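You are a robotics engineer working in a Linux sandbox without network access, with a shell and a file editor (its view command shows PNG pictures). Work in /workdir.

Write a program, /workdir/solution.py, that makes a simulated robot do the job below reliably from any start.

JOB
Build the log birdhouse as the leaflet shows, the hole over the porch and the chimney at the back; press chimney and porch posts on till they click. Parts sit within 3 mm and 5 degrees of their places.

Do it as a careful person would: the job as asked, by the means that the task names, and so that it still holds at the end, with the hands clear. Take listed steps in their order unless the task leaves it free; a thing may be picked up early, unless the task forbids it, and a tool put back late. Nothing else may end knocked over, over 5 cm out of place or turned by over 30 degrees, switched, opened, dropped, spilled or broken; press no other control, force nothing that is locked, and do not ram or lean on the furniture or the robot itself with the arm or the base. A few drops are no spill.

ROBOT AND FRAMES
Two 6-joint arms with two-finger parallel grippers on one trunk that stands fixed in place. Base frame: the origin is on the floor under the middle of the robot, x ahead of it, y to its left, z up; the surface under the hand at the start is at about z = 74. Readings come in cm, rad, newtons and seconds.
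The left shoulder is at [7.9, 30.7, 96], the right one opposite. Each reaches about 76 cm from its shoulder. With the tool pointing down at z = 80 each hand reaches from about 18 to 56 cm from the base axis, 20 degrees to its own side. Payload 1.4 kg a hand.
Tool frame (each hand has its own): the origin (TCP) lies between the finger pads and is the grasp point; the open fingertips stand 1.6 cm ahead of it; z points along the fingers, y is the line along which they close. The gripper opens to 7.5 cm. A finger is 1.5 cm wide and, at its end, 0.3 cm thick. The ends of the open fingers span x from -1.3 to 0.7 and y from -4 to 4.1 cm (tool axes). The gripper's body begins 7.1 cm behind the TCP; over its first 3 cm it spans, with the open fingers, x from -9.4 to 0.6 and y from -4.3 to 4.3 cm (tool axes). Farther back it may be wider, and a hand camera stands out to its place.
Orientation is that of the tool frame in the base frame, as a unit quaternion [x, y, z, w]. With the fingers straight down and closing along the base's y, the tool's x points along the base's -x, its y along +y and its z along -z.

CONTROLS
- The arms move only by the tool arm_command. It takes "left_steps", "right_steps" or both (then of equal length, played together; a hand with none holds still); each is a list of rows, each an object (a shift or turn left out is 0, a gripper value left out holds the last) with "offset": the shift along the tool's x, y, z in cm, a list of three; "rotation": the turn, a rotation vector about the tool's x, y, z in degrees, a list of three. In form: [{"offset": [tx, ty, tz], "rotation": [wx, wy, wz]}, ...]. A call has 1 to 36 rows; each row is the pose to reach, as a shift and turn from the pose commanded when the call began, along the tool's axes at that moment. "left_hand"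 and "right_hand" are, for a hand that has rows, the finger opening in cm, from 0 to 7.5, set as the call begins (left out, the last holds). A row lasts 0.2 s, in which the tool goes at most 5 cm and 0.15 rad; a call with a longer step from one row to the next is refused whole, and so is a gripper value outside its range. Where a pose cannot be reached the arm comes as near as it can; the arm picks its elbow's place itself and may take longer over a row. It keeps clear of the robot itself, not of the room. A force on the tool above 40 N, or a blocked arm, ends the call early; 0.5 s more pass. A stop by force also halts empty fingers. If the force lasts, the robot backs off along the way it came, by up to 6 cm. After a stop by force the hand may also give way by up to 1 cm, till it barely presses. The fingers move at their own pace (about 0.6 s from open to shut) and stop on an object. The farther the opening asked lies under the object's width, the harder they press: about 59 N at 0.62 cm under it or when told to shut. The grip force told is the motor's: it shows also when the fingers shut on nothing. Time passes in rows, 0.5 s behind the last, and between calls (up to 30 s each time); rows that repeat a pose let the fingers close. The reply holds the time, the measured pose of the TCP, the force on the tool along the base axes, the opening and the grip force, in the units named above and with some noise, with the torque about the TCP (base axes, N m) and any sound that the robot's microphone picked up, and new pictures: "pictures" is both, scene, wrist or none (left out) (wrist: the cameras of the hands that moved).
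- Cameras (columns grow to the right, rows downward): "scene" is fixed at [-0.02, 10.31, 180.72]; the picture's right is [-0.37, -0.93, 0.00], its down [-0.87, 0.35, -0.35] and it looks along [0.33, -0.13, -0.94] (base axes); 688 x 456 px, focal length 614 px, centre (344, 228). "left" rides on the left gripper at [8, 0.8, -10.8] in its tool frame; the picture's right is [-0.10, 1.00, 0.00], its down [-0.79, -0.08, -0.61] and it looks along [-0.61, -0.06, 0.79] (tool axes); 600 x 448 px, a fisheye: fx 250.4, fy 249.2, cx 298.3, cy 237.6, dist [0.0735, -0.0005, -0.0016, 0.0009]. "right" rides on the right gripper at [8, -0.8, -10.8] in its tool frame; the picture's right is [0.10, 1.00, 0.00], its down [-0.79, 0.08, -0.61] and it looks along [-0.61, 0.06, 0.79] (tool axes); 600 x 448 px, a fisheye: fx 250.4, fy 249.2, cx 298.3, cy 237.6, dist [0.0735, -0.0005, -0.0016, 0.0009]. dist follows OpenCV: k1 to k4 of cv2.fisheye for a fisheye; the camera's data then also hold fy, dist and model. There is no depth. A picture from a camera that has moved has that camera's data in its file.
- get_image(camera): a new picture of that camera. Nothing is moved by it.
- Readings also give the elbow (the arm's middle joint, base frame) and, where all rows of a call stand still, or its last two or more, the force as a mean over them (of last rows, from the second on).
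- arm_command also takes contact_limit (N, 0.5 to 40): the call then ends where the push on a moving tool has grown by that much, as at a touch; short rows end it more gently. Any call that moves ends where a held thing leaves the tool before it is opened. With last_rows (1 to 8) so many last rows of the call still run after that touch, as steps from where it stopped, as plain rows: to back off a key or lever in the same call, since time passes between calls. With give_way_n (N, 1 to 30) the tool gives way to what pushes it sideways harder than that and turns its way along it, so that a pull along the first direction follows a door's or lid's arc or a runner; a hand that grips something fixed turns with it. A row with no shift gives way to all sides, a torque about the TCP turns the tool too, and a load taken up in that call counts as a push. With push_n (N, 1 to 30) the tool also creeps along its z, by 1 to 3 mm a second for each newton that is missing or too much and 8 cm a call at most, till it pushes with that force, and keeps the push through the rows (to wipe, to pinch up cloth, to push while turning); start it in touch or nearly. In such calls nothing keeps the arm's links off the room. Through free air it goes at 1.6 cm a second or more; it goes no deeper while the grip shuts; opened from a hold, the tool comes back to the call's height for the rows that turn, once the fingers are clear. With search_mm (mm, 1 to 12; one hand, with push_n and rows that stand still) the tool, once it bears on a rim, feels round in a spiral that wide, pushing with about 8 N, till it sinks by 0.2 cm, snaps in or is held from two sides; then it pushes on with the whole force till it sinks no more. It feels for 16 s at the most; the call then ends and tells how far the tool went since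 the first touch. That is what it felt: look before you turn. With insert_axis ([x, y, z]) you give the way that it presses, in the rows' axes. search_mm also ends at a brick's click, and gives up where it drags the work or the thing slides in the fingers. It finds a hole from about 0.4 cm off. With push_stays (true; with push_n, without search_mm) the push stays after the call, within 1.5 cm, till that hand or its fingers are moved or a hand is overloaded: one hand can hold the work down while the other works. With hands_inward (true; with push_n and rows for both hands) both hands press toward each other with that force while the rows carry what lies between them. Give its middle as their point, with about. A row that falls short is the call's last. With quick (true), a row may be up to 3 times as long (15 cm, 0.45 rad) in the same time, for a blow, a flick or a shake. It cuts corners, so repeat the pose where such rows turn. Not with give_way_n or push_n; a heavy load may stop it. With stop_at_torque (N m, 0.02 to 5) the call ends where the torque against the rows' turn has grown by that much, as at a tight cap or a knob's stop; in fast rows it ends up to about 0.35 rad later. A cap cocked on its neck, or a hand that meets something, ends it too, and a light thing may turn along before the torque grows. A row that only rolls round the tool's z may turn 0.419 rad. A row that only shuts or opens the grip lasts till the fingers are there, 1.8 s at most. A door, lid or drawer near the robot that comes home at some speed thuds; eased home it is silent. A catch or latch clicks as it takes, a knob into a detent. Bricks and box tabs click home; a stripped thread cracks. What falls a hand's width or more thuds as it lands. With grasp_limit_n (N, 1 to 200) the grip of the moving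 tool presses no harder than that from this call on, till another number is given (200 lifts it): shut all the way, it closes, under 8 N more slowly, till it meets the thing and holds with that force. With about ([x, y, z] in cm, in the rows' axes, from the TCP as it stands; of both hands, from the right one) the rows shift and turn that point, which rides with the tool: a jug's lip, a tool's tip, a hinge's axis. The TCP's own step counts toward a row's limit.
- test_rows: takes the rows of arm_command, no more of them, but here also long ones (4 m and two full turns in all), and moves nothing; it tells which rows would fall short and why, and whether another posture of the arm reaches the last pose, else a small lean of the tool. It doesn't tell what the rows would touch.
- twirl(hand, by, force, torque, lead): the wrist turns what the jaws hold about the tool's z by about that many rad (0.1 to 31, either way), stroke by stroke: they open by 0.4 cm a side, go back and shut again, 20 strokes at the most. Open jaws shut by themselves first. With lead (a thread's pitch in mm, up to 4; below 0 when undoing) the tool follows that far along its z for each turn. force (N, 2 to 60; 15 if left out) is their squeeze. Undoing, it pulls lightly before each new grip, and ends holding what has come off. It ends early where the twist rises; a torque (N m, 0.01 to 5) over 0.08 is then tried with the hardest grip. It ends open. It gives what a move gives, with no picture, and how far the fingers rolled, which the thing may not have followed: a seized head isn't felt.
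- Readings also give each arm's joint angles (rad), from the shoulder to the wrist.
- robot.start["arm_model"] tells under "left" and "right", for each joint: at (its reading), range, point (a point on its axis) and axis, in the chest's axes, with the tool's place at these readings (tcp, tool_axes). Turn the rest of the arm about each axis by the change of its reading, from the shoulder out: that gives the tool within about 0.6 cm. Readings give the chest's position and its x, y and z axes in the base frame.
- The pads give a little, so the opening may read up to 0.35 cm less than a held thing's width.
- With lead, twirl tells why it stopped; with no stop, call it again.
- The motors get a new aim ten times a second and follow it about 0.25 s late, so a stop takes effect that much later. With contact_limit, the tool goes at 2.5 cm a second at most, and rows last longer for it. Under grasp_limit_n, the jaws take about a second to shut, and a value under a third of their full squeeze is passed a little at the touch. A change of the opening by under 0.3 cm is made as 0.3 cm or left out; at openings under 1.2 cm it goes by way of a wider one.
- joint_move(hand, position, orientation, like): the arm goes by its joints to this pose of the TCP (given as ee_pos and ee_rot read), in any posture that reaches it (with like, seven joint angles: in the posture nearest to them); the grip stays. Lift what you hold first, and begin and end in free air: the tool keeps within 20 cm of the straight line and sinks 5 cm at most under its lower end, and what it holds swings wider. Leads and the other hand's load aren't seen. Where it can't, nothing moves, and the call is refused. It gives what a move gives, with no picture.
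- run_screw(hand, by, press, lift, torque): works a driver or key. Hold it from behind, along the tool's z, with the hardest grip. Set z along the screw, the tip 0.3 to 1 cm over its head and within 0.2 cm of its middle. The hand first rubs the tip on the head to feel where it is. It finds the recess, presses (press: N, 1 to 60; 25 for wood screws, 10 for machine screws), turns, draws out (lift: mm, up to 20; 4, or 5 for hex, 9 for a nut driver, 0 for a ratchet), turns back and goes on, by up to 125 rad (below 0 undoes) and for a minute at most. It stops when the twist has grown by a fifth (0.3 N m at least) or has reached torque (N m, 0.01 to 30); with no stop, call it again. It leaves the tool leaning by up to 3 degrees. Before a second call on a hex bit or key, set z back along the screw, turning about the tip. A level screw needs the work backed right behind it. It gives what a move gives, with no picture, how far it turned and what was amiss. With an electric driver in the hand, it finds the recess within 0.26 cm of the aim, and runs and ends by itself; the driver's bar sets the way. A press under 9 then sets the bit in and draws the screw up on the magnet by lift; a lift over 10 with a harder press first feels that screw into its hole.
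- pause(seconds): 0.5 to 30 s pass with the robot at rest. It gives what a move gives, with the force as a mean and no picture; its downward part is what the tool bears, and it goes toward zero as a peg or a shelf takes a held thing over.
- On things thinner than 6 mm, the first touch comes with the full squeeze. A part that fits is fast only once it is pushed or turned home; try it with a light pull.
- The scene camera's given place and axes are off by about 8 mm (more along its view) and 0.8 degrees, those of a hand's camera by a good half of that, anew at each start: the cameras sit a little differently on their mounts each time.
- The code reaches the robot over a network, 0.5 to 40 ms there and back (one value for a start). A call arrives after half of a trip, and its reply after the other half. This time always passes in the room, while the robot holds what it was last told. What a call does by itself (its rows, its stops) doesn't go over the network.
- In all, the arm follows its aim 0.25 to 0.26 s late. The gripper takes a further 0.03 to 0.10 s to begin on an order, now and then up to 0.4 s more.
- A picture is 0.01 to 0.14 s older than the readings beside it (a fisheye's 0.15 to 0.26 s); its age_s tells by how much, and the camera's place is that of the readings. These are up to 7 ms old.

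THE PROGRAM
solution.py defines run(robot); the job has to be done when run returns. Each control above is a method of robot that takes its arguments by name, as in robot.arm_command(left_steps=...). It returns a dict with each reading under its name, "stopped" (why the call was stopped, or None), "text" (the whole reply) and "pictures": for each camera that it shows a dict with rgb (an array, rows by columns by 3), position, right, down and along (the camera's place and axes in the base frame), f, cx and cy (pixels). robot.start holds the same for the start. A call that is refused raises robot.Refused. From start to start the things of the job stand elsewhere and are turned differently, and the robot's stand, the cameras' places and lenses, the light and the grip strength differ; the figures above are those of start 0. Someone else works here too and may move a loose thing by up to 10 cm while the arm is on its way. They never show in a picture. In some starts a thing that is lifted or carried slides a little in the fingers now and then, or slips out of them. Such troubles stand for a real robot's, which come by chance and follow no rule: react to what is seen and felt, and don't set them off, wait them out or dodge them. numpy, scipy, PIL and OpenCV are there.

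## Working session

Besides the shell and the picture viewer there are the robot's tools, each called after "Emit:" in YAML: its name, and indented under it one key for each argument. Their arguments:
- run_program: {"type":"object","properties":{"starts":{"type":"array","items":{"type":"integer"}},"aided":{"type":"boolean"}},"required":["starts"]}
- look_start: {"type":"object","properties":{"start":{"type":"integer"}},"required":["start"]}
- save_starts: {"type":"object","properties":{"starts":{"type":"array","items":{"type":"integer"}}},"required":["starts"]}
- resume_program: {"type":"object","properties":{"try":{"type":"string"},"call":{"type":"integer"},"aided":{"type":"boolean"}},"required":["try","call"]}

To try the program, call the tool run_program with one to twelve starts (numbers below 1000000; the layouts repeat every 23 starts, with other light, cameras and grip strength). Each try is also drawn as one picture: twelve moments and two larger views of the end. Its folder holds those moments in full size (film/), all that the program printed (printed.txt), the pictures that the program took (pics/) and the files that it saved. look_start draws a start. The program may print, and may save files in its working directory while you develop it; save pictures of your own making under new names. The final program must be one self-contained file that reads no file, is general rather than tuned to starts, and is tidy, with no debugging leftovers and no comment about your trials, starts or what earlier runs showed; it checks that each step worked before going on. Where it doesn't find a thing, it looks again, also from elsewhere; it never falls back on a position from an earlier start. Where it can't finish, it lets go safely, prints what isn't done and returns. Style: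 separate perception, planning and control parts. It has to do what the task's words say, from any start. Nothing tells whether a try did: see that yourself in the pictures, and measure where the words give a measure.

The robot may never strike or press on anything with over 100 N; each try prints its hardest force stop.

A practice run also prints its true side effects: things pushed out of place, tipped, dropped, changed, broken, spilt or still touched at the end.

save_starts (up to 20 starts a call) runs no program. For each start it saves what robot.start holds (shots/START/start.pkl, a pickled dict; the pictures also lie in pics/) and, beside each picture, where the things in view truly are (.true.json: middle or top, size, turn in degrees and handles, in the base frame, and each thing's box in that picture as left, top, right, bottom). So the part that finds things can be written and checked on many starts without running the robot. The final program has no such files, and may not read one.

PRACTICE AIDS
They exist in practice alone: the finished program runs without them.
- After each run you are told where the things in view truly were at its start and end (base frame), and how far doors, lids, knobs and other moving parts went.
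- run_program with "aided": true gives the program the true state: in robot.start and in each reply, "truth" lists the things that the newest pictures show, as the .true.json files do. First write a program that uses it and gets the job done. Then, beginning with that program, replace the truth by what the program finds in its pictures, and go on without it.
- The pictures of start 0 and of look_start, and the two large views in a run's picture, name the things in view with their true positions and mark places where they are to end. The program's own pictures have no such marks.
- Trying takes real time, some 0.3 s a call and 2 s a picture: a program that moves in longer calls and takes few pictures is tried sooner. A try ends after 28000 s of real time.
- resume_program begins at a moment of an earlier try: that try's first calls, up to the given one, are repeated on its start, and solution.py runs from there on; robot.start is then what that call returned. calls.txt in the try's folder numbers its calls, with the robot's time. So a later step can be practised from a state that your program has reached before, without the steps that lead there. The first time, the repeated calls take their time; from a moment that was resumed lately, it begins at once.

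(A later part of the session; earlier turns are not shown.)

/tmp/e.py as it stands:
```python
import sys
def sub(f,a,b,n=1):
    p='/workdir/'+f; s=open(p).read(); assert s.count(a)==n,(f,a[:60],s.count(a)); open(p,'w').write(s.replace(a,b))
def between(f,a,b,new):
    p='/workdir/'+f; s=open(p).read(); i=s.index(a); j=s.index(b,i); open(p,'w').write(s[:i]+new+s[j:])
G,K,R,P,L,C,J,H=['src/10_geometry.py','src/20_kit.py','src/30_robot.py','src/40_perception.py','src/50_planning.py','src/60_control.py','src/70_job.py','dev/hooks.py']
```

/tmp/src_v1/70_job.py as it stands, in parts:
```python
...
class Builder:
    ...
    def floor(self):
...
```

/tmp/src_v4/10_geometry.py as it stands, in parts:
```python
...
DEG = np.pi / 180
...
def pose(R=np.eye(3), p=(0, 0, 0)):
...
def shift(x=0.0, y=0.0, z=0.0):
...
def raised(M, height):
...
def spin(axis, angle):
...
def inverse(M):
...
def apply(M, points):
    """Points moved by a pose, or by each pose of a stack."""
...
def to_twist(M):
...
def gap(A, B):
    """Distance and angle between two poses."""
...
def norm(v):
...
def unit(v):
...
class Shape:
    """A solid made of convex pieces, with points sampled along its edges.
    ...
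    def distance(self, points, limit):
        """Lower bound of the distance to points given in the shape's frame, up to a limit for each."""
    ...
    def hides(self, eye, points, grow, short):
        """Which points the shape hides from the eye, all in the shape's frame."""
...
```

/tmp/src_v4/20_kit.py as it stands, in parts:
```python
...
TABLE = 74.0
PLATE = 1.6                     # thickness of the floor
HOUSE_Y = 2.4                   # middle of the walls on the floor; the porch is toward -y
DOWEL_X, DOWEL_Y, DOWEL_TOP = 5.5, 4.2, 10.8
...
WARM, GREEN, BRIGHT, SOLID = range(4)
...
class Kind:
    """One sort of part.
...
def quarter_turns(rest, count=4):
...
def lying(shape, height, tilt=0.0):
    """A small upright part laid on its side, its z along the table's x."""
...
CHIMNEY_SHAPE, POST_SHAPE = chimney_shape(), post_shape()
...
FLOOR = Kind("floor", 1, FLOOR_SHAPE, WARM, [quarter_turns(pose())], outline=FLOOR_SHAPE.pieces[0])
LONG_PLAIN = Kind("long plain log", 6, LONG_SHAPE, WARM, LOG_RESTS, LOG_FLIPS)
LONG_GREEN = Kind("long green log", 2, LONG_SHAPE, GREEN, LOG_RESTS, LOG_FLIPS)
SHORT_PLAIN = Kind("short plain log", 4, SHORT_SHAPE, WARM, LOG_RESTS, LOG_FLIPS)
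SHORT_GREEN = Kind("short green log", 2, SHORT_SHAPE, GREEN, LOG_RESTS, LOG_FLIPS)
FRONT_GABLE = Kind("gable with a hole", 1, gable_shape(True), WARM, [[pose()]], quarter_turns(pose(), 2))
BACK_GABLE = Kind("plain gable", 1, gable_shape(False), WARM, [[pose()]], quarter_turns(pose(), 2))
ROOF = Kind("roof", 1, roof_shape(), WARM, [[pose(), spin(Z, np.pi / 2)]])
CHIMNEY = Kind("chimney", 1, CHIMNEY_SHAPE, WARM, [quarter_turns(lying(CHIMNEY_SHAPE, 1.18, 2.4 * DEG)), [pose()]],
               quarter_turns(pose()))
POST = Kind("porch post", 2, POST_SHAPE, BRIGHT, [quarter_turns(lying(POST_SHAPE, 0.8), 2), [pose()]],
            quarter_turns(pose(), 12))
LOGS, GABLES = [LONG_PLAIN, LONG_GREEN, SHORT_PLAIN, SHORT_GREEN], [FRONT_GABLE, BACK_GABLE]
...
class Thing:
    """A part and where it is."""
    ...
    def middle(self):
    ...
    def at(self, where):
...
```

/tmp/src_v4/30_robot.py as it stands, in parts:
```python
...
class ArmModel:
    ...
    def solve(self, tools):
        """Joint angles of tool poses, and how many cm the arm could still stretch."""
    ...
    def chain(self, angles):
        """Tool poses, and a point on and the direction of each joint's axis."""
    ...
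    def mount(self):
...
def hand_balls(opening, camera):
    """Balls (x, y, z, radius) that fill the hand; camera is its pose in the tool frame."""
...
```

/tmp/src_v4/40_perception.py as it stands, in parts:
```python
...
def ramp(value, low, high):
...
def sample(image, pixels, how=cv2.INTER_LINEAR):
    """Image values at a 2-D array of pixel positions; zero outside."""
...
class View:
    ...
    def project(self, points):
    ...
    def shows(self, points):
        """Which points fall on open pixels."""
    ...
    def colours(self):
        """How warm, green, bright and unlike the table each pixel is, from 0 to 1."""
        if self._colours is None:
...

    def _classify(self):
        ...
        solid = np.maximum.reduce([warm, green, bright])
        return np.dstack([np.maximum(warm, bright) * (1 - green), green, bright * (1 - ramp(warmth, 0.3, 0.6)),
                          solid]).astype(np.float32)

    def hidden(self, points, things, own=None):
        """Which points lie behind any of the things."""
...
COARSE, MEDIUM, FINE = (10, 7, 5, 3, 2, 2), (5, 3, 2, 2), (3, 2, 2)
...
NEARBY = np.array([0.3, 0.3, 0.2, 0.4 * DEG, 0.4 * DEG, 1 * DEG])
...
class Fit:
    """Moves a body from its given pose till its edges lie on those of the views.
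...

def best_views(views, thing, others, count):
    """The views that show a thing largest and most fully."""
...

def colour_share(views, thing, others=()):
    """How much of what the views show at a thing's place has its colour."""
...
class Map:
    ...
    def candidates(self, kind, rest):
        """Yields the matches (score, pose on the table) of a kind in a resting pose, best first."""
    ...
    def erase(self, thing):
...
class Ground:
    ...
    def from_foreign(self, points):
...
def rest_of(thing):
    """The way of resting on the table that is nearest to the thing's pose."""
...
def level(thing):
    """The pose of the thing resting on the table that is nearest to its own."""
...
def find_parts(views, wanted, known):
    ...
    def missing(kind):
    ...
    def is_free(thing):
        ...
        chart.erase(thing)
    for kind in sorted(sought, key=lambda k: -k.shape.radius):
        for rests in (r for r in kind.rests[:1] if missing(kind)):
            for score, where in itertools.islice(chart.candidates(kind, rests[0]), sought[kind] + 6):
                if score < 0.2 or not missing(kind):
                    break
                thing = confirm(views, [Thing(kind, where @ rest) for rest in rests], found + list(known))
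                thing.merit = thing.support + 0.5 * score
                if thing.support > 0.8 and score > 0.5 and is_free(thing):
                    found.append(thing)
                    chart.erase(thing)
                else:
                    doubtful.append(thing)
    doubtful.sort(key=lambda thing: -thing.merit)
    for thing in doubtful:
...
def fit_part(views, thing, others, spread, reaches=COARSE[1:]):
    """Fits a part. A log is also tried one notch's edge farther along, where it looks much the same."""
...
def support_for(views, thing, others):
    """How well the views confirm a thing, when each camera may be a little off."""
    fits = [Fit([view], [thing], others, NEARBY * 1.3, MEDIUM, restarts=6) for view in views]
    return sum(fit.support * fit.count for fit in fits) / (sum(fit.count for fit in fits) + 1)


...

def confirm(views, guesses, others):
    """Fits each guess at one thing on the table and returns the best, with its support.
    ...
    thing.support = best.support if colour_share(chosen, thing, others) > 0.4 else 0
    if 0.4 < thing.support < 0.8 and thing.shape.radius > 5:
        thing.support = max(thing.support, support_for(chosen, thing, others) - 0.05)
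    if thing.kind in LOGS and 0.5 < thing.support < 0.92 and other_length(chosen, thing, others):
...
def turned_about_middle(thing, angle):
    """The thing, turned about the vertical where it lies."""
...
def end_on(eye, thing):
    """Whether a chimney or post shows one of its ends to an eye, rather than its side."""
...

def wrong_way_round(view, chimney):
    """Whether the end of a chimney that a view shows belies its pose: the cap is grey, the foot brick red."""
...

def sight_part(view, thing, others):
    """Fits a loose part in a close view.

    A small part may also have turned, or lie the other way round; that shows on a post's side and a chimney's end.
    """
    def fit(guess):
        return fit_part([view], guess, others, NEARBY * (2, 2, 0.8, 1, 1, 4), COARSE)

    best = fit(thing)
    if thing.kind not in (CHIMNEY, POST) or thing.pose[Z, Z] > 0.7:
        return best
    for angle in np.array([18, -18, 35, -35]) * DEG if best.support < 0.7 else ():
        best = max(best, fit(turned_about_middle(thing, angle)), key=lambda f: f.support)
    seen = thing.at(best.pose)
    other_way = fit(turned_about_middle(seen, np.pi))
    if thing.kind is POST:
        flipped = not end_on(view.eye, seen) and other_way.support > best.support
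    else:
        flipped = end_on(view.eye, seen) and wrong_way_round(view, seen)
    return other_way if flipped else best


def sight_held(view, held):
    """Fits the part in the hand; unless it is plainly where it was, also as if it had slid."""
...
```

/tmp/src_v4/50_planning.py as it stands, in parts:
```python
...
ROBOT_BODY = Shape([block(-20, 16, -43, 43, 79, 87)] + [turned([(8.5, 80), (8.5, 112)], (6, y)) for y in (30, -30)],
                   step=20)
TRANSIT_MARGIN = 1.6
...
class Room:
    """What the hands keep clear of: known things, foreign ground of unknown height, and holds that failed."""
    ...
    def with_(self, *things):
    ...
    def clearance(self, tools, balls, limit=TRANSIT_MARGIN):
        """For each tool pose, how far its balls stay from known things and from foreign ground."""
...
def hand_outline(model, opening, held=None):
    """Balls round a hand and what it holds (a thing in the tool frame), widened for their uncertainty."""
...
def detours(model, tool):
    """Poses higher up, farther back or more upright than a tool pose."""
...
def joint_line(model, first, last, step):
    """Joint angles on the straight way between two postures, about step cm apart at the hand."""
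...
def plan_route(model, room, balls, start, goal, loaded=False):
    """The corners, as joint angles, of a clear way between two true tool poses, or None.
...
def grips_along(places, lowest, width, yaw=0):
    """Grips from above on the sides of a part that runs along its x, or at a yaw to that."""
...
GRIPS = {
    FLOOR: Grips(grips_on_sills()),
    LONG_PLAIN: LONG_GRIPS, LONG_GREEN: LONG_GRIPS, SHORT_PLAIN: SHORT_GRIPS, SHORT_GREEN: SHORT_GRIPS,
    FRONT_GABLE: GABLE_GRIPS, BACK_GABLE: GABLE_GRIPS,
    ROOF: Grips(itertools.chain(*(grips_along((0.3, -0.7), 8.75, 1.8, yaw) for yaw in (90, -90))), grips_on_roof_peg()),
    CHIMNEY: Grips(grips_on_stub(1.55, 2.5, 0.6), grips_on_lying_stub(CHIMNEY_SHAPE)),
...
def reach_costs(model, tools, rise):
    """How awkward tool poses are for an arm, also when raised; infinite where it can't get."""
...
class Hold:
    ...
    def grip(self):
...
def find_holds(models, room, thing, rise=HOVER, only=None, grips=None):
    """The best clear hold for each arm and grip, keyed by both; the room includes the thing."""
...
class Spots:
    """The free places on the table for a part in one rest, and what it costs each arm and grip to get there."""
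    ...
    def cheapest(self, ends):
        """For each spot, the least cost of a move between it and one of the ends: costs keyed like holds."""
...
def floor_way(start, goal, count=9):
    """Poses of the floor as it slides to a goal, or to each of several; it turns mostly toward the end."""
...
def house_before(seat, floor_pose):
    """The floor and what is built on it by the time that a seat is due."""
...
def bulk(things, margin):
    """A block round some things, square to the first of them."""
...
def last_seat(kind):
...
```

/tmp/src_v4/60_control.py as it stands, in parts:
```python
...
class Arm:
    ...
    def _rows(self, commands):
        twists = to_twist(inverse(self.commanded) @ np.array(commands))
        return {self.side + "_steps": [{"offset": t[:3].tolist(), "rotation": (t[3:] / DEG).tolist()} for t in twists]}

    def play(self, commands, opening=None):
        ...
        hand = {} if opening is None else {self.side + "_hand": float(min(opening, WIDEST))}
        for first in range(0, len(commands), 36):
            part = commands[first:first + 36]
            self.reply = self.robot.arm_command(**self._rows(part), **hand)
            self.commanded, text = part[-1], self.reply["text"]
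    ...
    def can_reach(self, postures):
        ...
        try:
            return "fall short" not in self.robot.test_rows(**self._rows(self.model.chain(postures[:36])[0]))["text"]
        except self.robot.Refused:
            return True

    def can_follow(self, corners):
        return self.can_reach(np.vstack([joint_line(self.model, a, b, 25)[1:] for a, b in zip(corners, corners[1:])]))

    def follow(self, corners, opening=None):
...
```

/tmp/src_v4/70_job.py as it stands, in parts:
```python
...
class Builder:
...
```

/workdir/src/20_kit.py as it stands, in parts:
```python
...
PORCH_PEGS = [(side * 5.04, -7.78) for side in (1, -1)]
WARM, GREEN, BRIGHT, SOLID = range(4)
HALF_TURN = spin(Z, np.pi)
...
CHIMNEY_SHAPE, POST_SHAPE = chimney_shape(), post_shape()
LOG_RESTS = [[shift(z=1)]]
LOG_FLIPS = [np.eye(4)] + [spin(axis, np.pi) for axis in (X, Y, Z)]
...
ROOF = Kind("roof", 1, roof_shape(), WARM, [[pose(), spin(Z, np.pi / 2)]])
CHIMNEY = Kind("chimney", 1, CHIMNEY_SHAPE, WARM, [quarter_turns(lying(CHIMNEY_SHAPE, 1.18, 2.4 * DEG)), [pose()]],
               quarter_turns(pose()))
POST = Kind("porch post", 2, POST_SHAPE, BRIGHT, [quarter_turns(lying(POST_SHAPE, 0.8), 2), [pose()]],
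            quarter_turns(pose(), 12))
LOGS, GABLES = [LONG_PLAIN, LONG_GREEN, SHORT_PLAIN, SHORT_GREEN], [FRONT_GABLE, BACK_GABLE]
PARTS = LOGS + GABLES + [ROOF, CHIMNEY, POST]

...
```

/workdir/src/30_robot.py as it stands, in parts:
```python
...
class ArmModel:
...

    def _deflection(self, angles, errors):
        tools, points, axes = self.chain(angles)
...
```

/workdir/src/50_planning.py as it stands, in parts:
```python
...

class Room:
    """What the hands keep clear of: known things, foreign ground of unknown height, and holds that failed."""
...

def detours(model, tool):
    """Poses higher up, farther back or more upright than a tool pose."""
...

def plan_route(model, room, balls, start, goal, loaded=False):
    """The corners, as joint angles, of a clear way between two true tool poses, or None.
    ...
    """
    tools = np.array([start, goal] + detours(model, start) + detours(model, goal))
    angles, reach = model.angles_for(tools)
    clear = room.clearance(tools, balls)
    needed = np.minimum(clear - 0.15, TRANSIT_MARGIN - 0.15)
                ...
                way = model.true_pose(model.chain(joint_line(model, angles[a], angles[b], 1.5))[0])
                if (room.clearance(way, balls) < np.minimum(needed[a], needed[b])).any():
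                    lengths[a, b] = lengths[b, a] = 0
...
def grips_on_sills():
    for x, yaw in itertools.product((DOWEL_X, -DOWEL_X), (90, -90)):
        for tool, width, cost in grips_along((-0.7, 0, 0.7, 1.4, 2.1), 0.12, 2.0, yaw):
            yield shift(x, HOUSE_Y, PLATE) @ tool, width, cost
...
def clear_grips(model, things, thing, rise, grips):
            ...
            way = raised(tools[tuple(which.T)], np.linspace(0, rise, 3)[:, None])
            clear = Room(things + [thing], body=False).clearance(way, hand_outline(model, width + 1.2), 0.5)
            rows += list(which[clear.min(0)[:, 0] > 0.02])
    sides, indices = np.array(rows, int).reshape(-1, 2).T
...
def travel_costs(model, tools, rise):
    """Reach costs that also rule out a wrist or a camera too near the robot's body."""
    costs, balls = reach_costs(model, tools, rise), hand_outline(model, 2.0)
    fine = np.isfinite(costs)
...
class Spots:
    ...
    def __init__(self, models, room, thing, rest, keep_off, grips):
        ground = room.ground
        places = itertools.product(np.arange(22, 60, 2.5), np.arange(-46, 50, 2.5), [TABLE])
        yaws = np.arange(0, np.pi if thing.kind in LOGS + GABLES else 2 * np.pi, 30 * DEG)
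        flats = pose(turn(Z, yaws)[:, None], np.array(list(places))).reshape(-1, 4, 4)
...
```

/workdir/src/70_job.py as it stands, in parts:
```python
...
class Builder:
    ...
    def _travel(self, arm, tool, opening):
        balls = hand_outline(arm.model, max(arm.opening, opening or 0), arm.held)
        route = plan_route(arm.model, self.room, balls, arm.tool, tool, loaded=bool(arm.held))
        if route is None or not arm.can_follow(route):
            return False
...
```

View /tmp/m1.png

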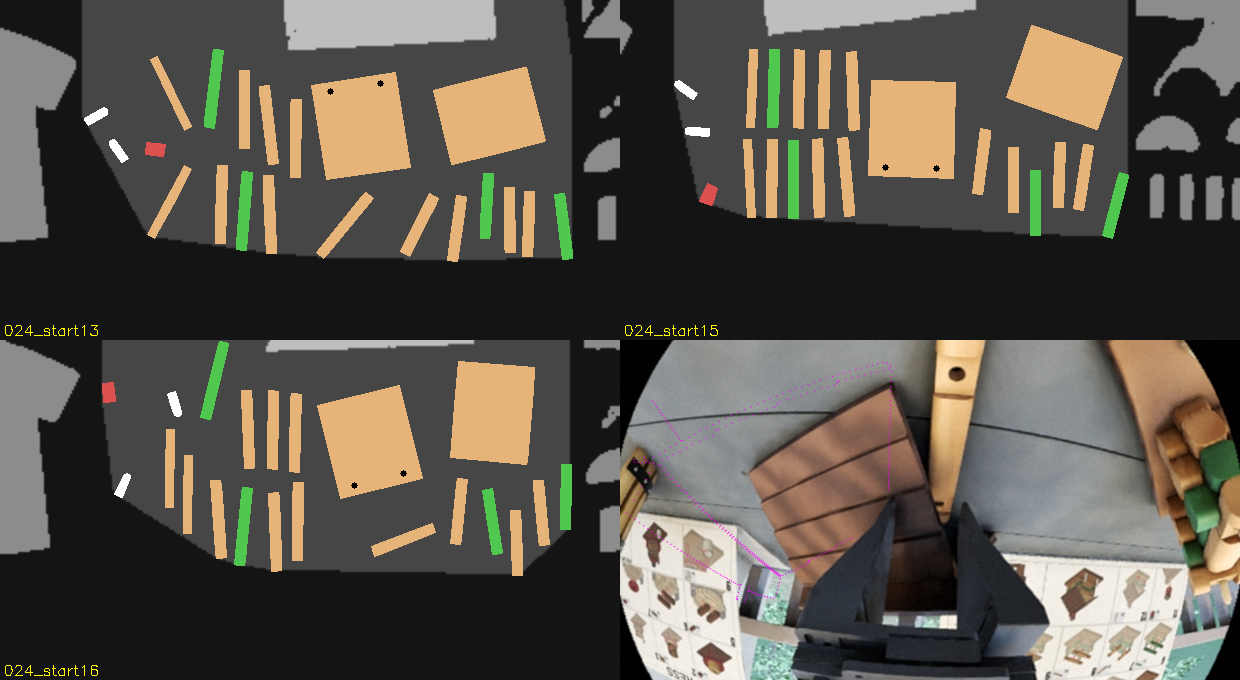

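```bash
cd /workdir && cat > /tmp/t.py <<'E'
from lib import *
for run,ck in (('024_start15',91),('024_start16',102)):
    b=loadp(f'{run}/ck{ck:04d}.pkl')[0]
    f=b.floor; g=GRIPS[FLOOR]; rise=DOWEL_TOP-PLATE+.5
    tools=f.pose@g.tools
    for m in b.models:
        rc=reach_costs(m,tools,rise); ok=np.flatnonzero(np.isfinite(rc))
        way=raised(tools[ok],np.linspace(0,rise,5)[:,None])
        c=Room([f]).clearance(way,hand_outline(m,2.8),1.0).min(0)[:,0] if len(ok) else []
        c2=b.room.clearance(way,hand_outline(m,2.8),1.0).min(0)[:,0] if len(ok) else []
        pitch=np.degrees(np.arcsin(-tools[:,2,0])).round()
        print(run,m.side,'reach',len(ok),sorted(set(pitch[ok].tolist())),'own',sorted(set(pitch[ok][c>0].tolist())),'all',(c2>0).sum())
    way=raised(tools,np.linspace(0,rise,5)[:,None]); c=Room([f],body=False).clearance(way,hand_outline(m,2.8),1.0).min(0)[:,0]
    print(sorted(set(zip(pitch[c>0].tolist(),(g.tools[c>0,1,3]-HOUSE_Y).round(1).tolist())))[:60])
b=loadp('024_start13/ck0082.pkl')[0]
b=loadp('024_start13/'+sorted(os.path.basename(f) for f in glob.glob(f'/workdir/runs/024_start13/ck*'))[1])[0]
site,movers=choose_site(b.models,b.room,b.house,b.todo)
t=movers[0]; print(t.middle); takes=find_holds(b.models,b.room,t); print({(k[0].side,k[1]):round(h.cost,1) for k,h in takes.items()})
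swept=[b.floor.at(w) for w in floor_way(b.floor.pose,site)]
room=b.room.with_(bulk(house_before(last_seat(t.kind),site),1.0))
sp=Spots(b.models,room,t,rest_of(t),swept+[t],GRIPS[t.kind]); print(len(sp.things),[s.middle[:2].round().tolist() for s in sp.things[:30]])
c=sp.cheapest({k:h.cost for k,h in takes.items()}); print(np.sort(c)[:20])
E
./py /tmp/t.py; grep -n "def grips_on_dowels" -A8 /tmp/src_v3/50_planning.py; grep -n "def plan_slide" -A24 /tmp/src_v3/50_planning.py
```

```text
024_start15 left reach 52 [25.0, 30.0, 35.0, 40.0, 45.0, 50.0, 55.0] own [] all 0
024_start15 right reach 43 [25.0, 30.0, 35.0, 40.0, 45.0, 50.0, 55.0] own [] all 0
[(15.0, -0.4), (15.0, -0.3), (15.0, 0.3), (15.0, 0.4), (20.0, -1.7), (20.0, -1.0), (20.0, -0.3), (20.0, 0.3), (20.0, 1.0), (20.0, 1.7), (25.0, -1.5), (25.0, -0.8), (25.0, 0.8), (25.0, 1.5)]
160:def grips_on_dowels():
161-    for x, y, z in itertools.product((DOWEL_X, -DOWEL_X), (DOWEL_Y, -DOWEL_Y), (6.5, 9.9)):
162-        for yaw, pitch in itertools.product(range(0, 360, 30), (15, 35, 50)):
163-            yield tips_at(x, HOUSE_Y + y, z, yaw, pitch) @ shift(0.1, 0, 0.2), 0.6, 0.3 * (z - 6.5)
164-
165-
166-LONG_GRIPS = Grips(grips_along((0, 1, -1, 2, -2), -0.6, 2.0), grips_on_log_end(LONG_SHAPE))
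167-SHORT_GRIPS = Grips(grips_along((0, 1, -1), -0.6, 2.0), grips_on_log_end(SHORT_SHAPE))
168-GABLE_GRIPS = Grips(grips_along((0.3,), 5.0, 1.6))
488:def plan_slide(models, room, house, goal):
489-    """The hold on a dowel with which an arm slides the floor farthest toward a goal, and the floor's poses."""
490-    floor, best = house[0], (np.inf, None, None)
491-    way, loose = floor_way(floor.pose, goal, 17), room.without(*house)
492-    for hold in find_holds(models, room, floor, rise=DOWEL_TOP - 4).values():
493-        tools = way @ hold.grip
494-        costs = reach_costs(hold.model, tools, DOWEL_TOP - 4)
495-        count = int(np.cumprod(np.isfinite(costs)).sum())
496-        if count > 2:
497-            cost = hold.cost + costs[:count].max() + 0.8 * (len(way) - count) + 0.3 * (tools[0, Z, 3] - TABLE)
498-            cost += 0.1 * np.abs(np.cross(unit(goal[:3, 3] - floor.pose[:3, 3]), tools[0, :3, 3] - floor.pose[:3, 3])[Z])
499-            if cost < best[0] and loose.clearance(tools[:count], hand_outline(hold.model, hold.opening))[:, 0].min() > 0.3:
500-                best = cost, hold, way[:count]
501-    return best[1:]
502-
503-
504-def look_poses(model, room, target, distance):
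505-    """Clear tool poses whose camera has a point in full view, the most convenient first."""
506-    bearing = np.arctan2(*(target - model.base)[1::-1]) / DEG
507-    angles = np.array(list(itertools.product(range(-100, 101, 20), range(-15, 76, 15), (-25, 0, 25))))
508-    tools = np.array([aim((0, 0, 0), bearing + yaw, pitch, lean) for yaw, pitch, lean in angles])
509-    cameras = tools @ model.mount()
510-    rays = cameras[:, :3, :3] @ unit(np.array([0, -0.4, 1]))
511-    tools[:, :3, 3] = target - distance * rays - cameras[:, :3, 3]
512-    costs = reach_costs(model, tools, 0.0) + 3 * (1 + rays[:, Z])Traceback (most recent call last):
  File "/tmp/t.py", line 12, in <module>
    print(run,m.side,'reach',len(ok),sorted(set(pitch[ok].tolist())),'own',sorted(set(pitch[ok][c>0].tolist())),'all',(c2>0).sum())
                                                                                                ^^^
TypeError: '>' not supported between instances of 'list' and 'int'
```

```bash
cd /workdir && cat > /tmp/p.py <<'E'
from e import *
sub(L,"grips_along((-0.7, 0, 0.7, 1.4, 2.1), 0.12, 2.0, yaw)","grips_along((-5.3, -4.6, -0.7, 0, 0.7, 1.4, 2.1), 0.12, 2.0, yaw)")
E
python3 /tmp/p.py; cat > /tmp/t.py <<'E'
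from lib import *
for run,ck in (('024_start15',91),('024_start16',102)):
    b=loadp(f'{run}/ck{ck:04d}.pkl')[0]
    site,movers=choose_site(b.models,b.room,b.house,b.todo)
    h,w=plan_slide(b.models,b.room,b.house,site); print(h and (h.model.side,h.cost,h.grip[:3,3],np.degrees(np.arcsin(-h.tool[2,0])),len(w)))
b=loadp('024_start13/'+sorted(os.path.basename(f) for f in glob.glob(f'/workdir/runs/024_start13/ck*'))[1])[0]
site,movers=choose_site(b.models,b.room,b.house,b.todo)
t=movers[0]; print(t.middle); takes=find_holds(b.models,b.room,t); print({(k[0].side,int(k[1])):round(float(h.cost),1) for k,h in takes.items()})
swept=[b.floor.at(w) for w in floor_way(b.floor.pose,site)]
room=b.room.with_(bulk(house_before(last_seat(t.kind),site),1.0))
sp=Spots(b.models,room,t,rest_of(t),swept+[t],GRIPS[t.kind]); print(len(sp.things),[s.middle[:2].round().tolist() for s in sp.things[:30]])
c=sp.cheapest({k:h.cost for k,h in takes.items()}); print(np.sort(c)[:20])
E
./py /tmp/t.py | cut -c1-900
```

```text
('left', np.float64(0.22836601067865436), array([-5.5 , -2.89,  3.35]), np.float64(29.999999999999996), 17)
('right', np.float64(0.2226950508728606), array([ 5.5 , -2.89,  3.35]), np.float64(29.999999999999996), 17)
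[35.   -8.87 75.  ]
{('left', 81): 1.0, ('left', 82): 1.0, ('left', 83): 1.1, ('left', 5): 0.5, ('left', 6): 0.2, ('left', 7): 0.2, ('left', 8): 0.1, ('left', 9): 0.1, ('left', 10): 0.1, ('left', 11): 0.1, ('left', 12): 0.1, ('left', 13): 0.1, ('left', 14): 0.2, ('left', 21): 1.0, ('left', 22): 0.3, ('left', 23): 0.2, ('left', 24): 0.1, ('left', 25): 0.1, ('left', 26): 0.1, ('left', 27): 0.1, ('left', 28): 0.1, ('left', 29): 0.1, ('left', 30): 0.2, ('left', 36): 1.3, ('left', 37): 0.3, ('left', 38): 0.2, ('left', 39): 0.1, ('left', 40): 0.1, ('left', 41): 0.1, ('left', 42): 0.1, ('left', 43): 0.1, ('left', 44): 0.1, ('left', 45): 0.1, ('left', 46): 0.2, ('left', 54): 0.5, ('left', 55): 0.2, ('left', 56): 0.2, ('left', 57): 0.1, ('left', 58): 0.1, ('left', 59): 0.1, ('left', 60): 0.1, ('left', 61): 0.1, ('left', 62): 0.2, ('left', 68): 0.6, ('left', 69): 0.3, ('left', 70): 0.2, ('left', 71): 0.1, ('left', 72
0 []
[]
```

```bash
cd /workdir && cat > /tmp/p.py <<'E'
from e import *
import re
sub(R,'''    def _deflection(self, angles, errors):''','''    def link_balls(self, tools):
        """Centres and radii of balls that fill the forearm and the wrist, whose motor stands out to one side."""
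        _, points, axes = self.chain(self.solve(tools)[0])
        elbow, knuckle, wrist, out = *np.moveaxis(points, -2, 0)[2:5], axes[..., 4, :]
        centres = [wrist + 4 * out, wrist + 6.3 * out, (wrist + knuckle) / 2 + 3 * out]
        centres += [knuckle + share * (elbow - knuckle) for share in np.linspace(0, 1, 6)]
        return np.stack(centres, -2), np.array([4.4, 4.6, 4.1] + [5.0] * 6)

    def _deflection(self, angles, errors):''')
between(L,'class Room:','def detours(','''class Limb:
    """An arm with balls round its hand and what that holds (a thing in the tool frame), widened for their uncertainty."""

    def __init__(self, model, opening, held=None):
        self.model, self.balls = model, hand_balls(opening, model.mount())
        self.balls[:, 3] += 0.06 + 0.025 * norm(self.balls[:, [X, Z]] - (0, 1.6))
        if held is not None:
            points = apply(held.pose, held.shape.points[::3])
            self.balls = np.vstack([self.balls, np.insert(points, 3, 0.2, axis=1)])


class Room:
    """What the arms keep clear of: known things, foreign ground of unknown height, and holds that failed."""

    def __init__(self, things, ground=None, failed=()):
        self.things, self.ground, self.failed = list(things), ground, failed

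    def without(self, *things):
        return Room([thing for thing in self.things if thing not in things], self.ground, self.failed)

    def with_(self, *things):
        return Room(self.things + list(things), self.ground, self.failed)

    def reluctance(self, model, tools):
        """Extra cost of tool poses that are much like those of failed holds."""
        costs = np.zeros(tools.shape[:-2])
        for hold in (hold for hold in self.failed if hold.model is model):
            near = norm(tools[..., :3, 3] - hold.tool[:3, 3]) < 3.0
            alike = (tools[..., :3, :3] * hold.tool[:3, :3]).sum((-1, -2)) > 1 + 2 * np.cos(18 * DEG)
            costs += 3.5 * near * alike
        return costs

    def clearance(self, tools, limb, limit=TRANSIT_MARGIN):
        """For each tool pose, how far the arm stays from known things and from foreign ground."""
        hand = self.free(apply(tools, limb.balls[:, :3]), limb.balls[:, 3], limit, body=True)
        return np.minimum(hand, self.free(*limb.model.link_balls(tools), limit))

    def free(self, centres, radii, limit, body=False):
        """For each set of balls, how far it stays from known things and from foreign ground."""
        points = centres.reshape(-1, 3)
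        radii = np.resize(radii, len(points))
        free = np.minimum(points[:, Z] - TABLE, radii + limit)
        low, high = points.min(0) - radii.max() - limit, points.max(0) + radii.max() + limit
        if body and low[X] < ROBOT_BODY.high[X]:
            free = ROBOT_BODY.distance(points, free)
        for thing in self.things:
            corners = apply(thing.pose, thing.shape.corners)
            if (corners.min(0) < high).all() and (corners.max(0) > low).all():
                free = thing.shape.distance(apply(inverse(thing.pose), points), free)
        foreign = radii + limit if self.ground is None else self.ground.from_foreign(points)
        both = np.minimum(np.stack([free, foreign], -1) - radii[:, None], limit)
        return both.reshape(centres.shape[:-1] + (2,)).min(-2)


''')
sub(L,"def plan_route(model, room, balls, start, goal, loaded=False):","def plan_route(limb, room, start, goal, loaded=False):")
sub(L,"""    tools = np.array([start, goal] + detours(model, start) + detours(model, goal))
""","""    model = limb.model
    tools = np.array([start, goal] + detours(model, start) + detours(model, goal))
""")
sub(L,"clear = room.clearance(tools, balls)","clear = room.clearance(tools, limb)")
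sub(L,"room.clearance(way, balls)","room.clearance(way, limb)")
sub(L,"""            clear = Room(things + [thing], body=False).clearance(way, hand_outline(model, width + 1.2), 0.5)
""","""            balls = Limb(model, width + 1.2).balls
            clear = Room(things + [thing]).free(apply(way, balls[:, :3]), balls[:, 3], 0.5)
""")
sub(L,"reach_costs(model, tools, rise), hand_outline(model, 2.0)","reach_costs(model, tools, rise), Limb(model, 2.0).balls")
sub(L,"np.arange(22, 60, 2.5), np.arange(-46, 50, 2.5)","np.arange(22, 70, 2.0), np.arange(-46, 51, 2.0)")
sub(L,"2 * np.pi, 30 * DEG)","2 * np.pi, 22.5 * DEG)")
sub(J,"""        balls = hand_outline(arm.model, max(arm.opening, opening or 0), arm.held)
        route = plan_route(arm.model, self.room, balls, arm.tool, tool, loaded=bool(arm.held))
""","""        limb = Limb(arm.model, max(arm.opening, opening or 0), arm.held)
        route = plan_route(limb, self.room, arm.tool, tool, loaded=bool(arm.held))
""")
for f in (L,J):
    p='/workdir/'+f; s=open(p).read().replace('hand_outline(','Limb('); open(p,'w').write(s)
sub(C,"""        twists = to_twist(inverse(self.commanded) @ np.array(commands))
""","""        twists, last = to_twist(inverse(self.commanded) @ np.array(commands)), np.zeros(3)
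        for rotation in twists[:, 3:]:
            other_way = rotation - 2 * np.pi * unit(rotation)
            last = rotation[:] = min(rotation.copy(), other_way, key=lambda option: norm(option - last))
""")
sub(C,"""        for first in range(0, len(commands), 36):
            part = commands[first:first + 36]
""","""        while commands:
            count = max(np.cumprod(gap(self.commanded, np.array(commands[:36]))[1] < 3.0).sum(), 1)
            part, commands = commands[:count], commands[count:]
""")
sub(C,"""        return self.can_reach(np.vstack([joint_line(self.model, a, b, 25)[1:] for a, b in zip(corners, corners[1:])]))
""","""        return self.can_reach(np.vstack([joint_line(self.model, a, b, 12)[1:] for a, b in zip(corners, corners[1:])]))
""")
sub(C,"""        try:
            return "fall short" not in self.robot.test_rows(**self._rows(self.model.chain(postures[:36])[0]))["text"]
""","""        tools = self.model.chain(postures[::-(len(postures) // 37 + 1)][::-1])[0]
        try:
            return "fall short" not in self.robot.test_rows(**self._rows(tools))["text"]
""")
E
python3 /tmp/p.py; sed -i 's/hand_outline(/Limb(/' dev/dry.py; grep -h TEST runs/024*/log.txt | grep -v "joint 6" | sed -E 's/^\[[0-9]+ [0-9]+s\] +//; s/[0-9.]+ (cm|rad)//g; s/row [0-9]+//g' | cut -c1-130 | sort | uniq -c | sort -rn | head; cat > /tmp/t.py <<'E'
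from lib import *
import re
def tint(v):
    smooth = cv2.GaussianBlur(v.rgb.astype(np.float32), (0, 0), 0.8)
    red, green, blue = np.moveaxis(np.log(smooth + 15) - 0.6 * np.log(268 - smooth), 2, 0)
    t=np.dstack([red - blue, green - (red + blue) / 2, (red + green + blue) / 3])
    spots = np.array(list(itertools.product(np.arange(30, 62), np.arange(-45, 46), [TABLE]))); spots = spots[v.shows(spots)]
    seen=sample(t,v.project(spots)[None])[0]; table = np.median(seen[seen[:, 0] <= np.median(seen[:, 0])], axis=0)
    t[..., 2] -= table[2]; t[..., :2] -= table[:2] * np.exp(0.5 * np.minimum(t[..., 2:], 0)); return t
ims=[];ims2=[]
for run in sorted(os.listdir('/workdir/runs')):
    if not run.startswith(('023','024')): continue
    L=open(f'/workdir/runs/{run}/log.txt').read().split('\n')
    ns=[int(l[1:].split()[0]) for l in L if '   part chimney' in l][:1]
    if run=='024_start8': ns=[1130]
    for n in ns:
        v,h,house,loose=loadv(run,n); c=[t for t in loose if t.kind is CHIMNEY]; P=c[0].middle if c else np.array([55.5,31,75.2])
        t=cv2.GaussianBlur(tint(v),(0,0),1.0); ims.append(zoom(v,P,6,n=130))
        r=-t[...,1]-0.15*np.abs(t[...,0]); v.rgb=np.dstack([ramp(r,0,.3),ramp(r,.05,.12),ramp(r,.05,.12)*ramp(t[...,0],.1,.25)]).__mul__(255).astype(np.uint8); ims2.append(zoom(v,P,6,n=130))
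grid(ims+ims2,len(ims))
E
./py /tmp/t.py
```

```text
      3 TEST right hand would fall short: , 5 (: joint 4 at its end (1 is at the shoulder); short by  and ; another posture of the arm rea
      2 TEST right hand would fall short:  (: the arm would meet the robot's body; short by  and ; no clear posture reaches the last pose 
```

View /tmp/m1.png

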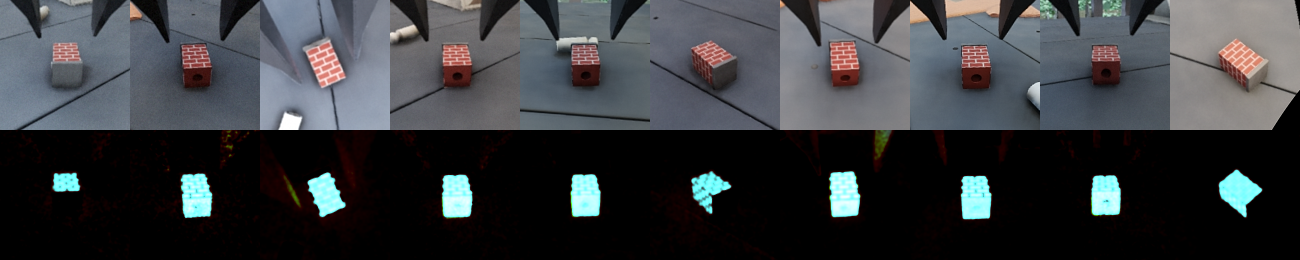

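```bash
cd /workdir && cat > /tmp/p.py <<'E'
from e import *
sub(K,"WARM, GREEN, BRIGHT, SOLID = range(4)","WARM, GREEN, BRIGHT, RED, SOLID = range(5)")
sub(K,'CHIMNEY = Kind("chimney", 1, CHIMNEY_SHAPE, WARM, [quarter_turns(lying(CHIMNEY_SHAPE, 1.18, 2.4 * DEG)), [pose()]],\n               quarter_turns(pose()))',
 'CHIMNEY = Kind("chimney", 1, CHIMNEY_SHAPE, RED, [[lying(CHIMNEY_SHAPE, 1.18, 2.4 * DEG)], [pose()]],\n               quarter_turns(pose()))')
sub(K,"LOG_RESTS = [[shift(z=1)]]","LOG_RESTS = [[shift(z=1), shift(z=1) @ spin(X, np.pi / 2)]]")
sub(P,'"""How warm, green, bright and unlike the table each pixel is, from 0 to 1."""','"""How warm, green, bright, brick red and unlike the table each pixel is, from 0 to 1."""')
sub(P,"""        return np.dstack([np.maximum(warm, bright) * (1 - green), green, bright * (1 - ramp(warmth, 0.3, 0.6)),
                          solid]).astype(np.float32)
""","""        red = ramp(-greenness - 0.15 * warmth, 0.04, 0.11) * ramp(warmth, 0.1, 0.25)
        red = cv2.morphologyEx(red, cv2.MORPH_CLOSE, cv2.getStructuringElement(cv2.MORPH_ELLIPSE, (7, 7)))
        return np.dstack([np.maximum(warm, bright) * (1 - green), green, bright * (1 - ramp(warmth, 0.3, 0.6)),
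                          red, solid]).astype(np.float32)
""")
sub(P,'''def best_views(''','''class BrickMatch:
    """Places a chimney so that its bricks cover the red in a view; the support is how well they do.

    Its edges would not serve: the mortar has stronger ones, and the cap may be as grey as the table.
    """

    BRICKS, CAP = (Shape([piece], step=2) for piece in CHIMNEY_SHAPE.pieces)

    def __init__(self, view, chimney, others):
        offsets = np.array(list(itertools.product(np.arange(-6.5, 6.6, 0.2), repeat=2)))
        cells = chimney.middle + np.insert(offsets[norm(offsets) < 6.5], Z, 0, axis=1)
        cells = cells[view.shows(cells)]
        self.eye, self.cells = view.eye, cells[~view.hidden(cells + 0.3 * (cells - view.eye), others)]
        self.count, self.support, self.pose = len(self.cells) // 20, 0.0, chimney.pose
        self.red = sample(view.colours, view.project(self.cells)[None])[0, :, RED] if self.count else np.zeros(1)
        if self.red.sum() < 30:
            return
        flat = pose(p=np.r_[chimney.middle[:2], TABLE])
        starts = [flat @ spin(Z, yaw * DEG) @ rests[0] for rests, span in zip(CHIMNEY.rests, (360, 90))
                  for yaw in range(0, span, 15)]

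        def merit(result):
            return result[0] + 0.02 * result[1][:3, Z] @ chimney.pose[:3, Z]

        best = max(map(self._centred, starts), key=merit)
        for step in np.array([7, 4, 2]) * DEG:
            turned_a_bit = (turned_about_middle(chimney.at(best[1]), side * step).pose for side in (1, 0, -1))
            best = max(map(self._centred, turned_a_bit), key=merit)
        self.support, self.pose = best

    def _centred(self, where):
        for last in (False, False, True):
            eye, beyond = (apply(inverse(where), p) for p in (self.eye, self.cells + 0.5 * (self.cells - self.eye)))
            covered = self.BRICKS.hides(eye, beyond, 0, 0)
            if eye[Z] > self.CAP.low[Z]:
                covered[covered] = ~self.CAP.hides(eye, beyond[covered], 0, 0)
            if last or not covered.any():
                return self.red[covered].sum() / np.maximum(self.red, covered).sum(), where
            where = pose(p=np.average(self.cells, 0, self.red) - self.cells[covered].mean(0)) @ where


def best_views(''')
between(P,'def wrong_way_round(','def sight_held(','''def sight_part(view, thing, others):
    """Fits a loose part in a close view.

    A log may also have rolled over; a post may have turned, or lie the other way round, which shows on its side.
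    """
    def fit(guess):
        return fit_part([view], guess, others, NEARBY * (2, 2, 0.8, 1, 1, 4), COARSE)

    if thing.kind is CHIMNEY:
        return BrickMatch(view, thing, others)
    best = fit(thing)
    if thing.kind in LOGS and best.support < 0.85:
        return max(best, fit(thing.at(thing.pose @ spin(X, np.pi / 2))), key=lambda f: f.support)
    if thing.kind is not POST or thing.pose[Z, Z] > 0.7:
        return best
    for angle in np.array([18, -18, 35, -35]) * DEG if best.support < 0.7 else ():
        best = max(best, fit(turned_about_middle(thing, angle)), key=lambda f: f.support)
    if end_on(view.eye, thing.at(best.pose)):
        return best
    return max(best, fit(turned_about_middle(thing.at(best.pose), np.pi)), key=lambda f: f.support)


''')
sub(P,'''    """How well the views confirm a thing, when each camera may be a little off."""
    fits = [Fit([view], [thing], others, NEARBY * 1.3, MEDIUM, restarts=6) for view in views]
''','''    """How well the views confirm a thing, when each camera may be a little off."""
    fits = [sight_part(view, thing, others) if thing.kind in STUBS else
            Fit([view], [thing], others, NEARBY * 1.3, MEDIUM, restarts=6) for view in views]
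''')
sub(K,"LOGS, GABLES = [LONG_PLAIN, LONG_GREEN, SHORT_PLAIN, SHORT_GREEN], [FRONT_GABLE, BACK_GABLE]\nPARTS = LOGS + GABLES + [ROOF, CHIMNEY, POST]",
"LOGS, GABLES, STUBS = [LONG_PLAIN, LONG_GREEN, SHORT_PLAIN, SHORT_GREEN], [FRONT_GABLE, BACK_GABLE], [CHIMNEY, POST]\nPARTS = LOGS + GABLES + [ROOF] + STUBS")
sub(P,'''def confirm(views, guesses, others):''','''def confirm_stub(views, guesses, others):
    """Fits a chimney or post in each of its best views alone, as they may disagree by more than it is thick."""
    chosen = best_views(views, guesses[0], others, 3)
    fits = [max((sight_part(view, guess, others) for guess in guesses), key=lambda fit: fit.support) for view in chosen]
    thing = guesses[0].at(level(guesses[0].at(fits[0].pose)) if fits else guesses[0].pose)
    agreeing = [fit.support * (norm(thing.at(fit.pose).middle - thing.middle) < 1.8) for fit in fits]
    coloured = fits and colour_share(chosen[:1], thing, others) > 0.4
    thing.support = min(agreeing[0], max(agreeing[1:], default=0.7) + 0.05) if coloured else 0
    return thing


def confirm(views, guesses, others):''')
sub(P,"""    if 0.4 < thing.support < 0.8 and thing.shape.radius > 5:
""","""    if 0.4 < thing.support < 0.8:
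""")
sub(P,"""        for rests in (r for r in kind.rests[:1] if missing(kind)):
            for score, where in itertools.islice(chart.candidates(kind, rests[0]), sought[kind] + 6):
                if score < 0.2 or not missing(kind):
                    break
                thing = confirm(views, [Thing(kind, where @ rest) for rest in rests], found + list(known))
                thing.merit = thing.support + 0.5 * score
                if thing.support > 0.8 and score > 0.5 and is_free(thing):
                    found.append(thing)
                    chart.erase(thing)
                else:
                    doubtful.append(thing)
""","""        for score, where in itertools.islice(chart.candidates(kind, kind.rests[0][0]), sought[kind] + 6):
            if score < 0.2 or not missing(kind):
                break
            guesses = [Thing(kind, where @ rest) for rest in kind.rests[0]]
            thing = (confirm_stub if kind in STUBS else confirm)(views, guesses, found + list(known))
            thing.merit = thing.support + 0.5 * score
            if thing.support > 0.8 and score > 0.5 and is_free(thing):
                found.append(thing)
                chart.erase(thing)
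            else:
                doubtful.append(thing)
""")
sub(P,"    for kind in sorted(sought, key=lambda k: -k.shape.radius):","    for kind in sorted(+sought, key=lambda k: -k.shape.radius):")
E
python3 /tmp/p.py; sed -n '/^class Calibration/,$p' src/40_perception.py | grep -n "find_parts\|confirm\|rests" ; cat > /tmp/t.py <<'E'
from lib import *
ims=[]
for run in sorted(os.listdir('/workdir/runs')):
    if not run.startswith(('023','024')): continue
    L=open(f'/workdir/runs/{run}/log.txt').read().split('\n')
    ns=[int(l[1:].split()[0]) for l in L if '   part chimney' in l][:3]
    if run=='024_start8': ns=[1121,1124,1127,1130,122,108]
    for n in ns:
        v,h,house,loose=loadv(run,n); c=[t for t in loose if t.kind is CHIMNEY]
        if not c and run!='024_start8': continue
        c=c[0] if c else Thing(CHIMNEY,shift(56,31,74)@CHIMNEY.rests[0][0]); v.colours
        t=time.time(); f=sight_part(v,c,[x for x in house+loose if x is not c]); t=time.time()-t
        im=zoom(v,c.at(f.pose).middle,3.5,[c.at(f.pose)],n=170); cv2.putText(im,f'{f.support:.2f} {t:.1f}s',(3,15),0,.5,(0,255,255),1); ims.append(im)
grid(ims,8)
E
./py /tmp/t.py
```

```text
17:        things = [floor] + find_parts(views, Counter({kind: kind.count for kind in LOGS}), [floor])[0]
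50:                fit = lock_on_floor(view, floor.pose, FLOOR.rests[0][:1 if locked else 4])
```

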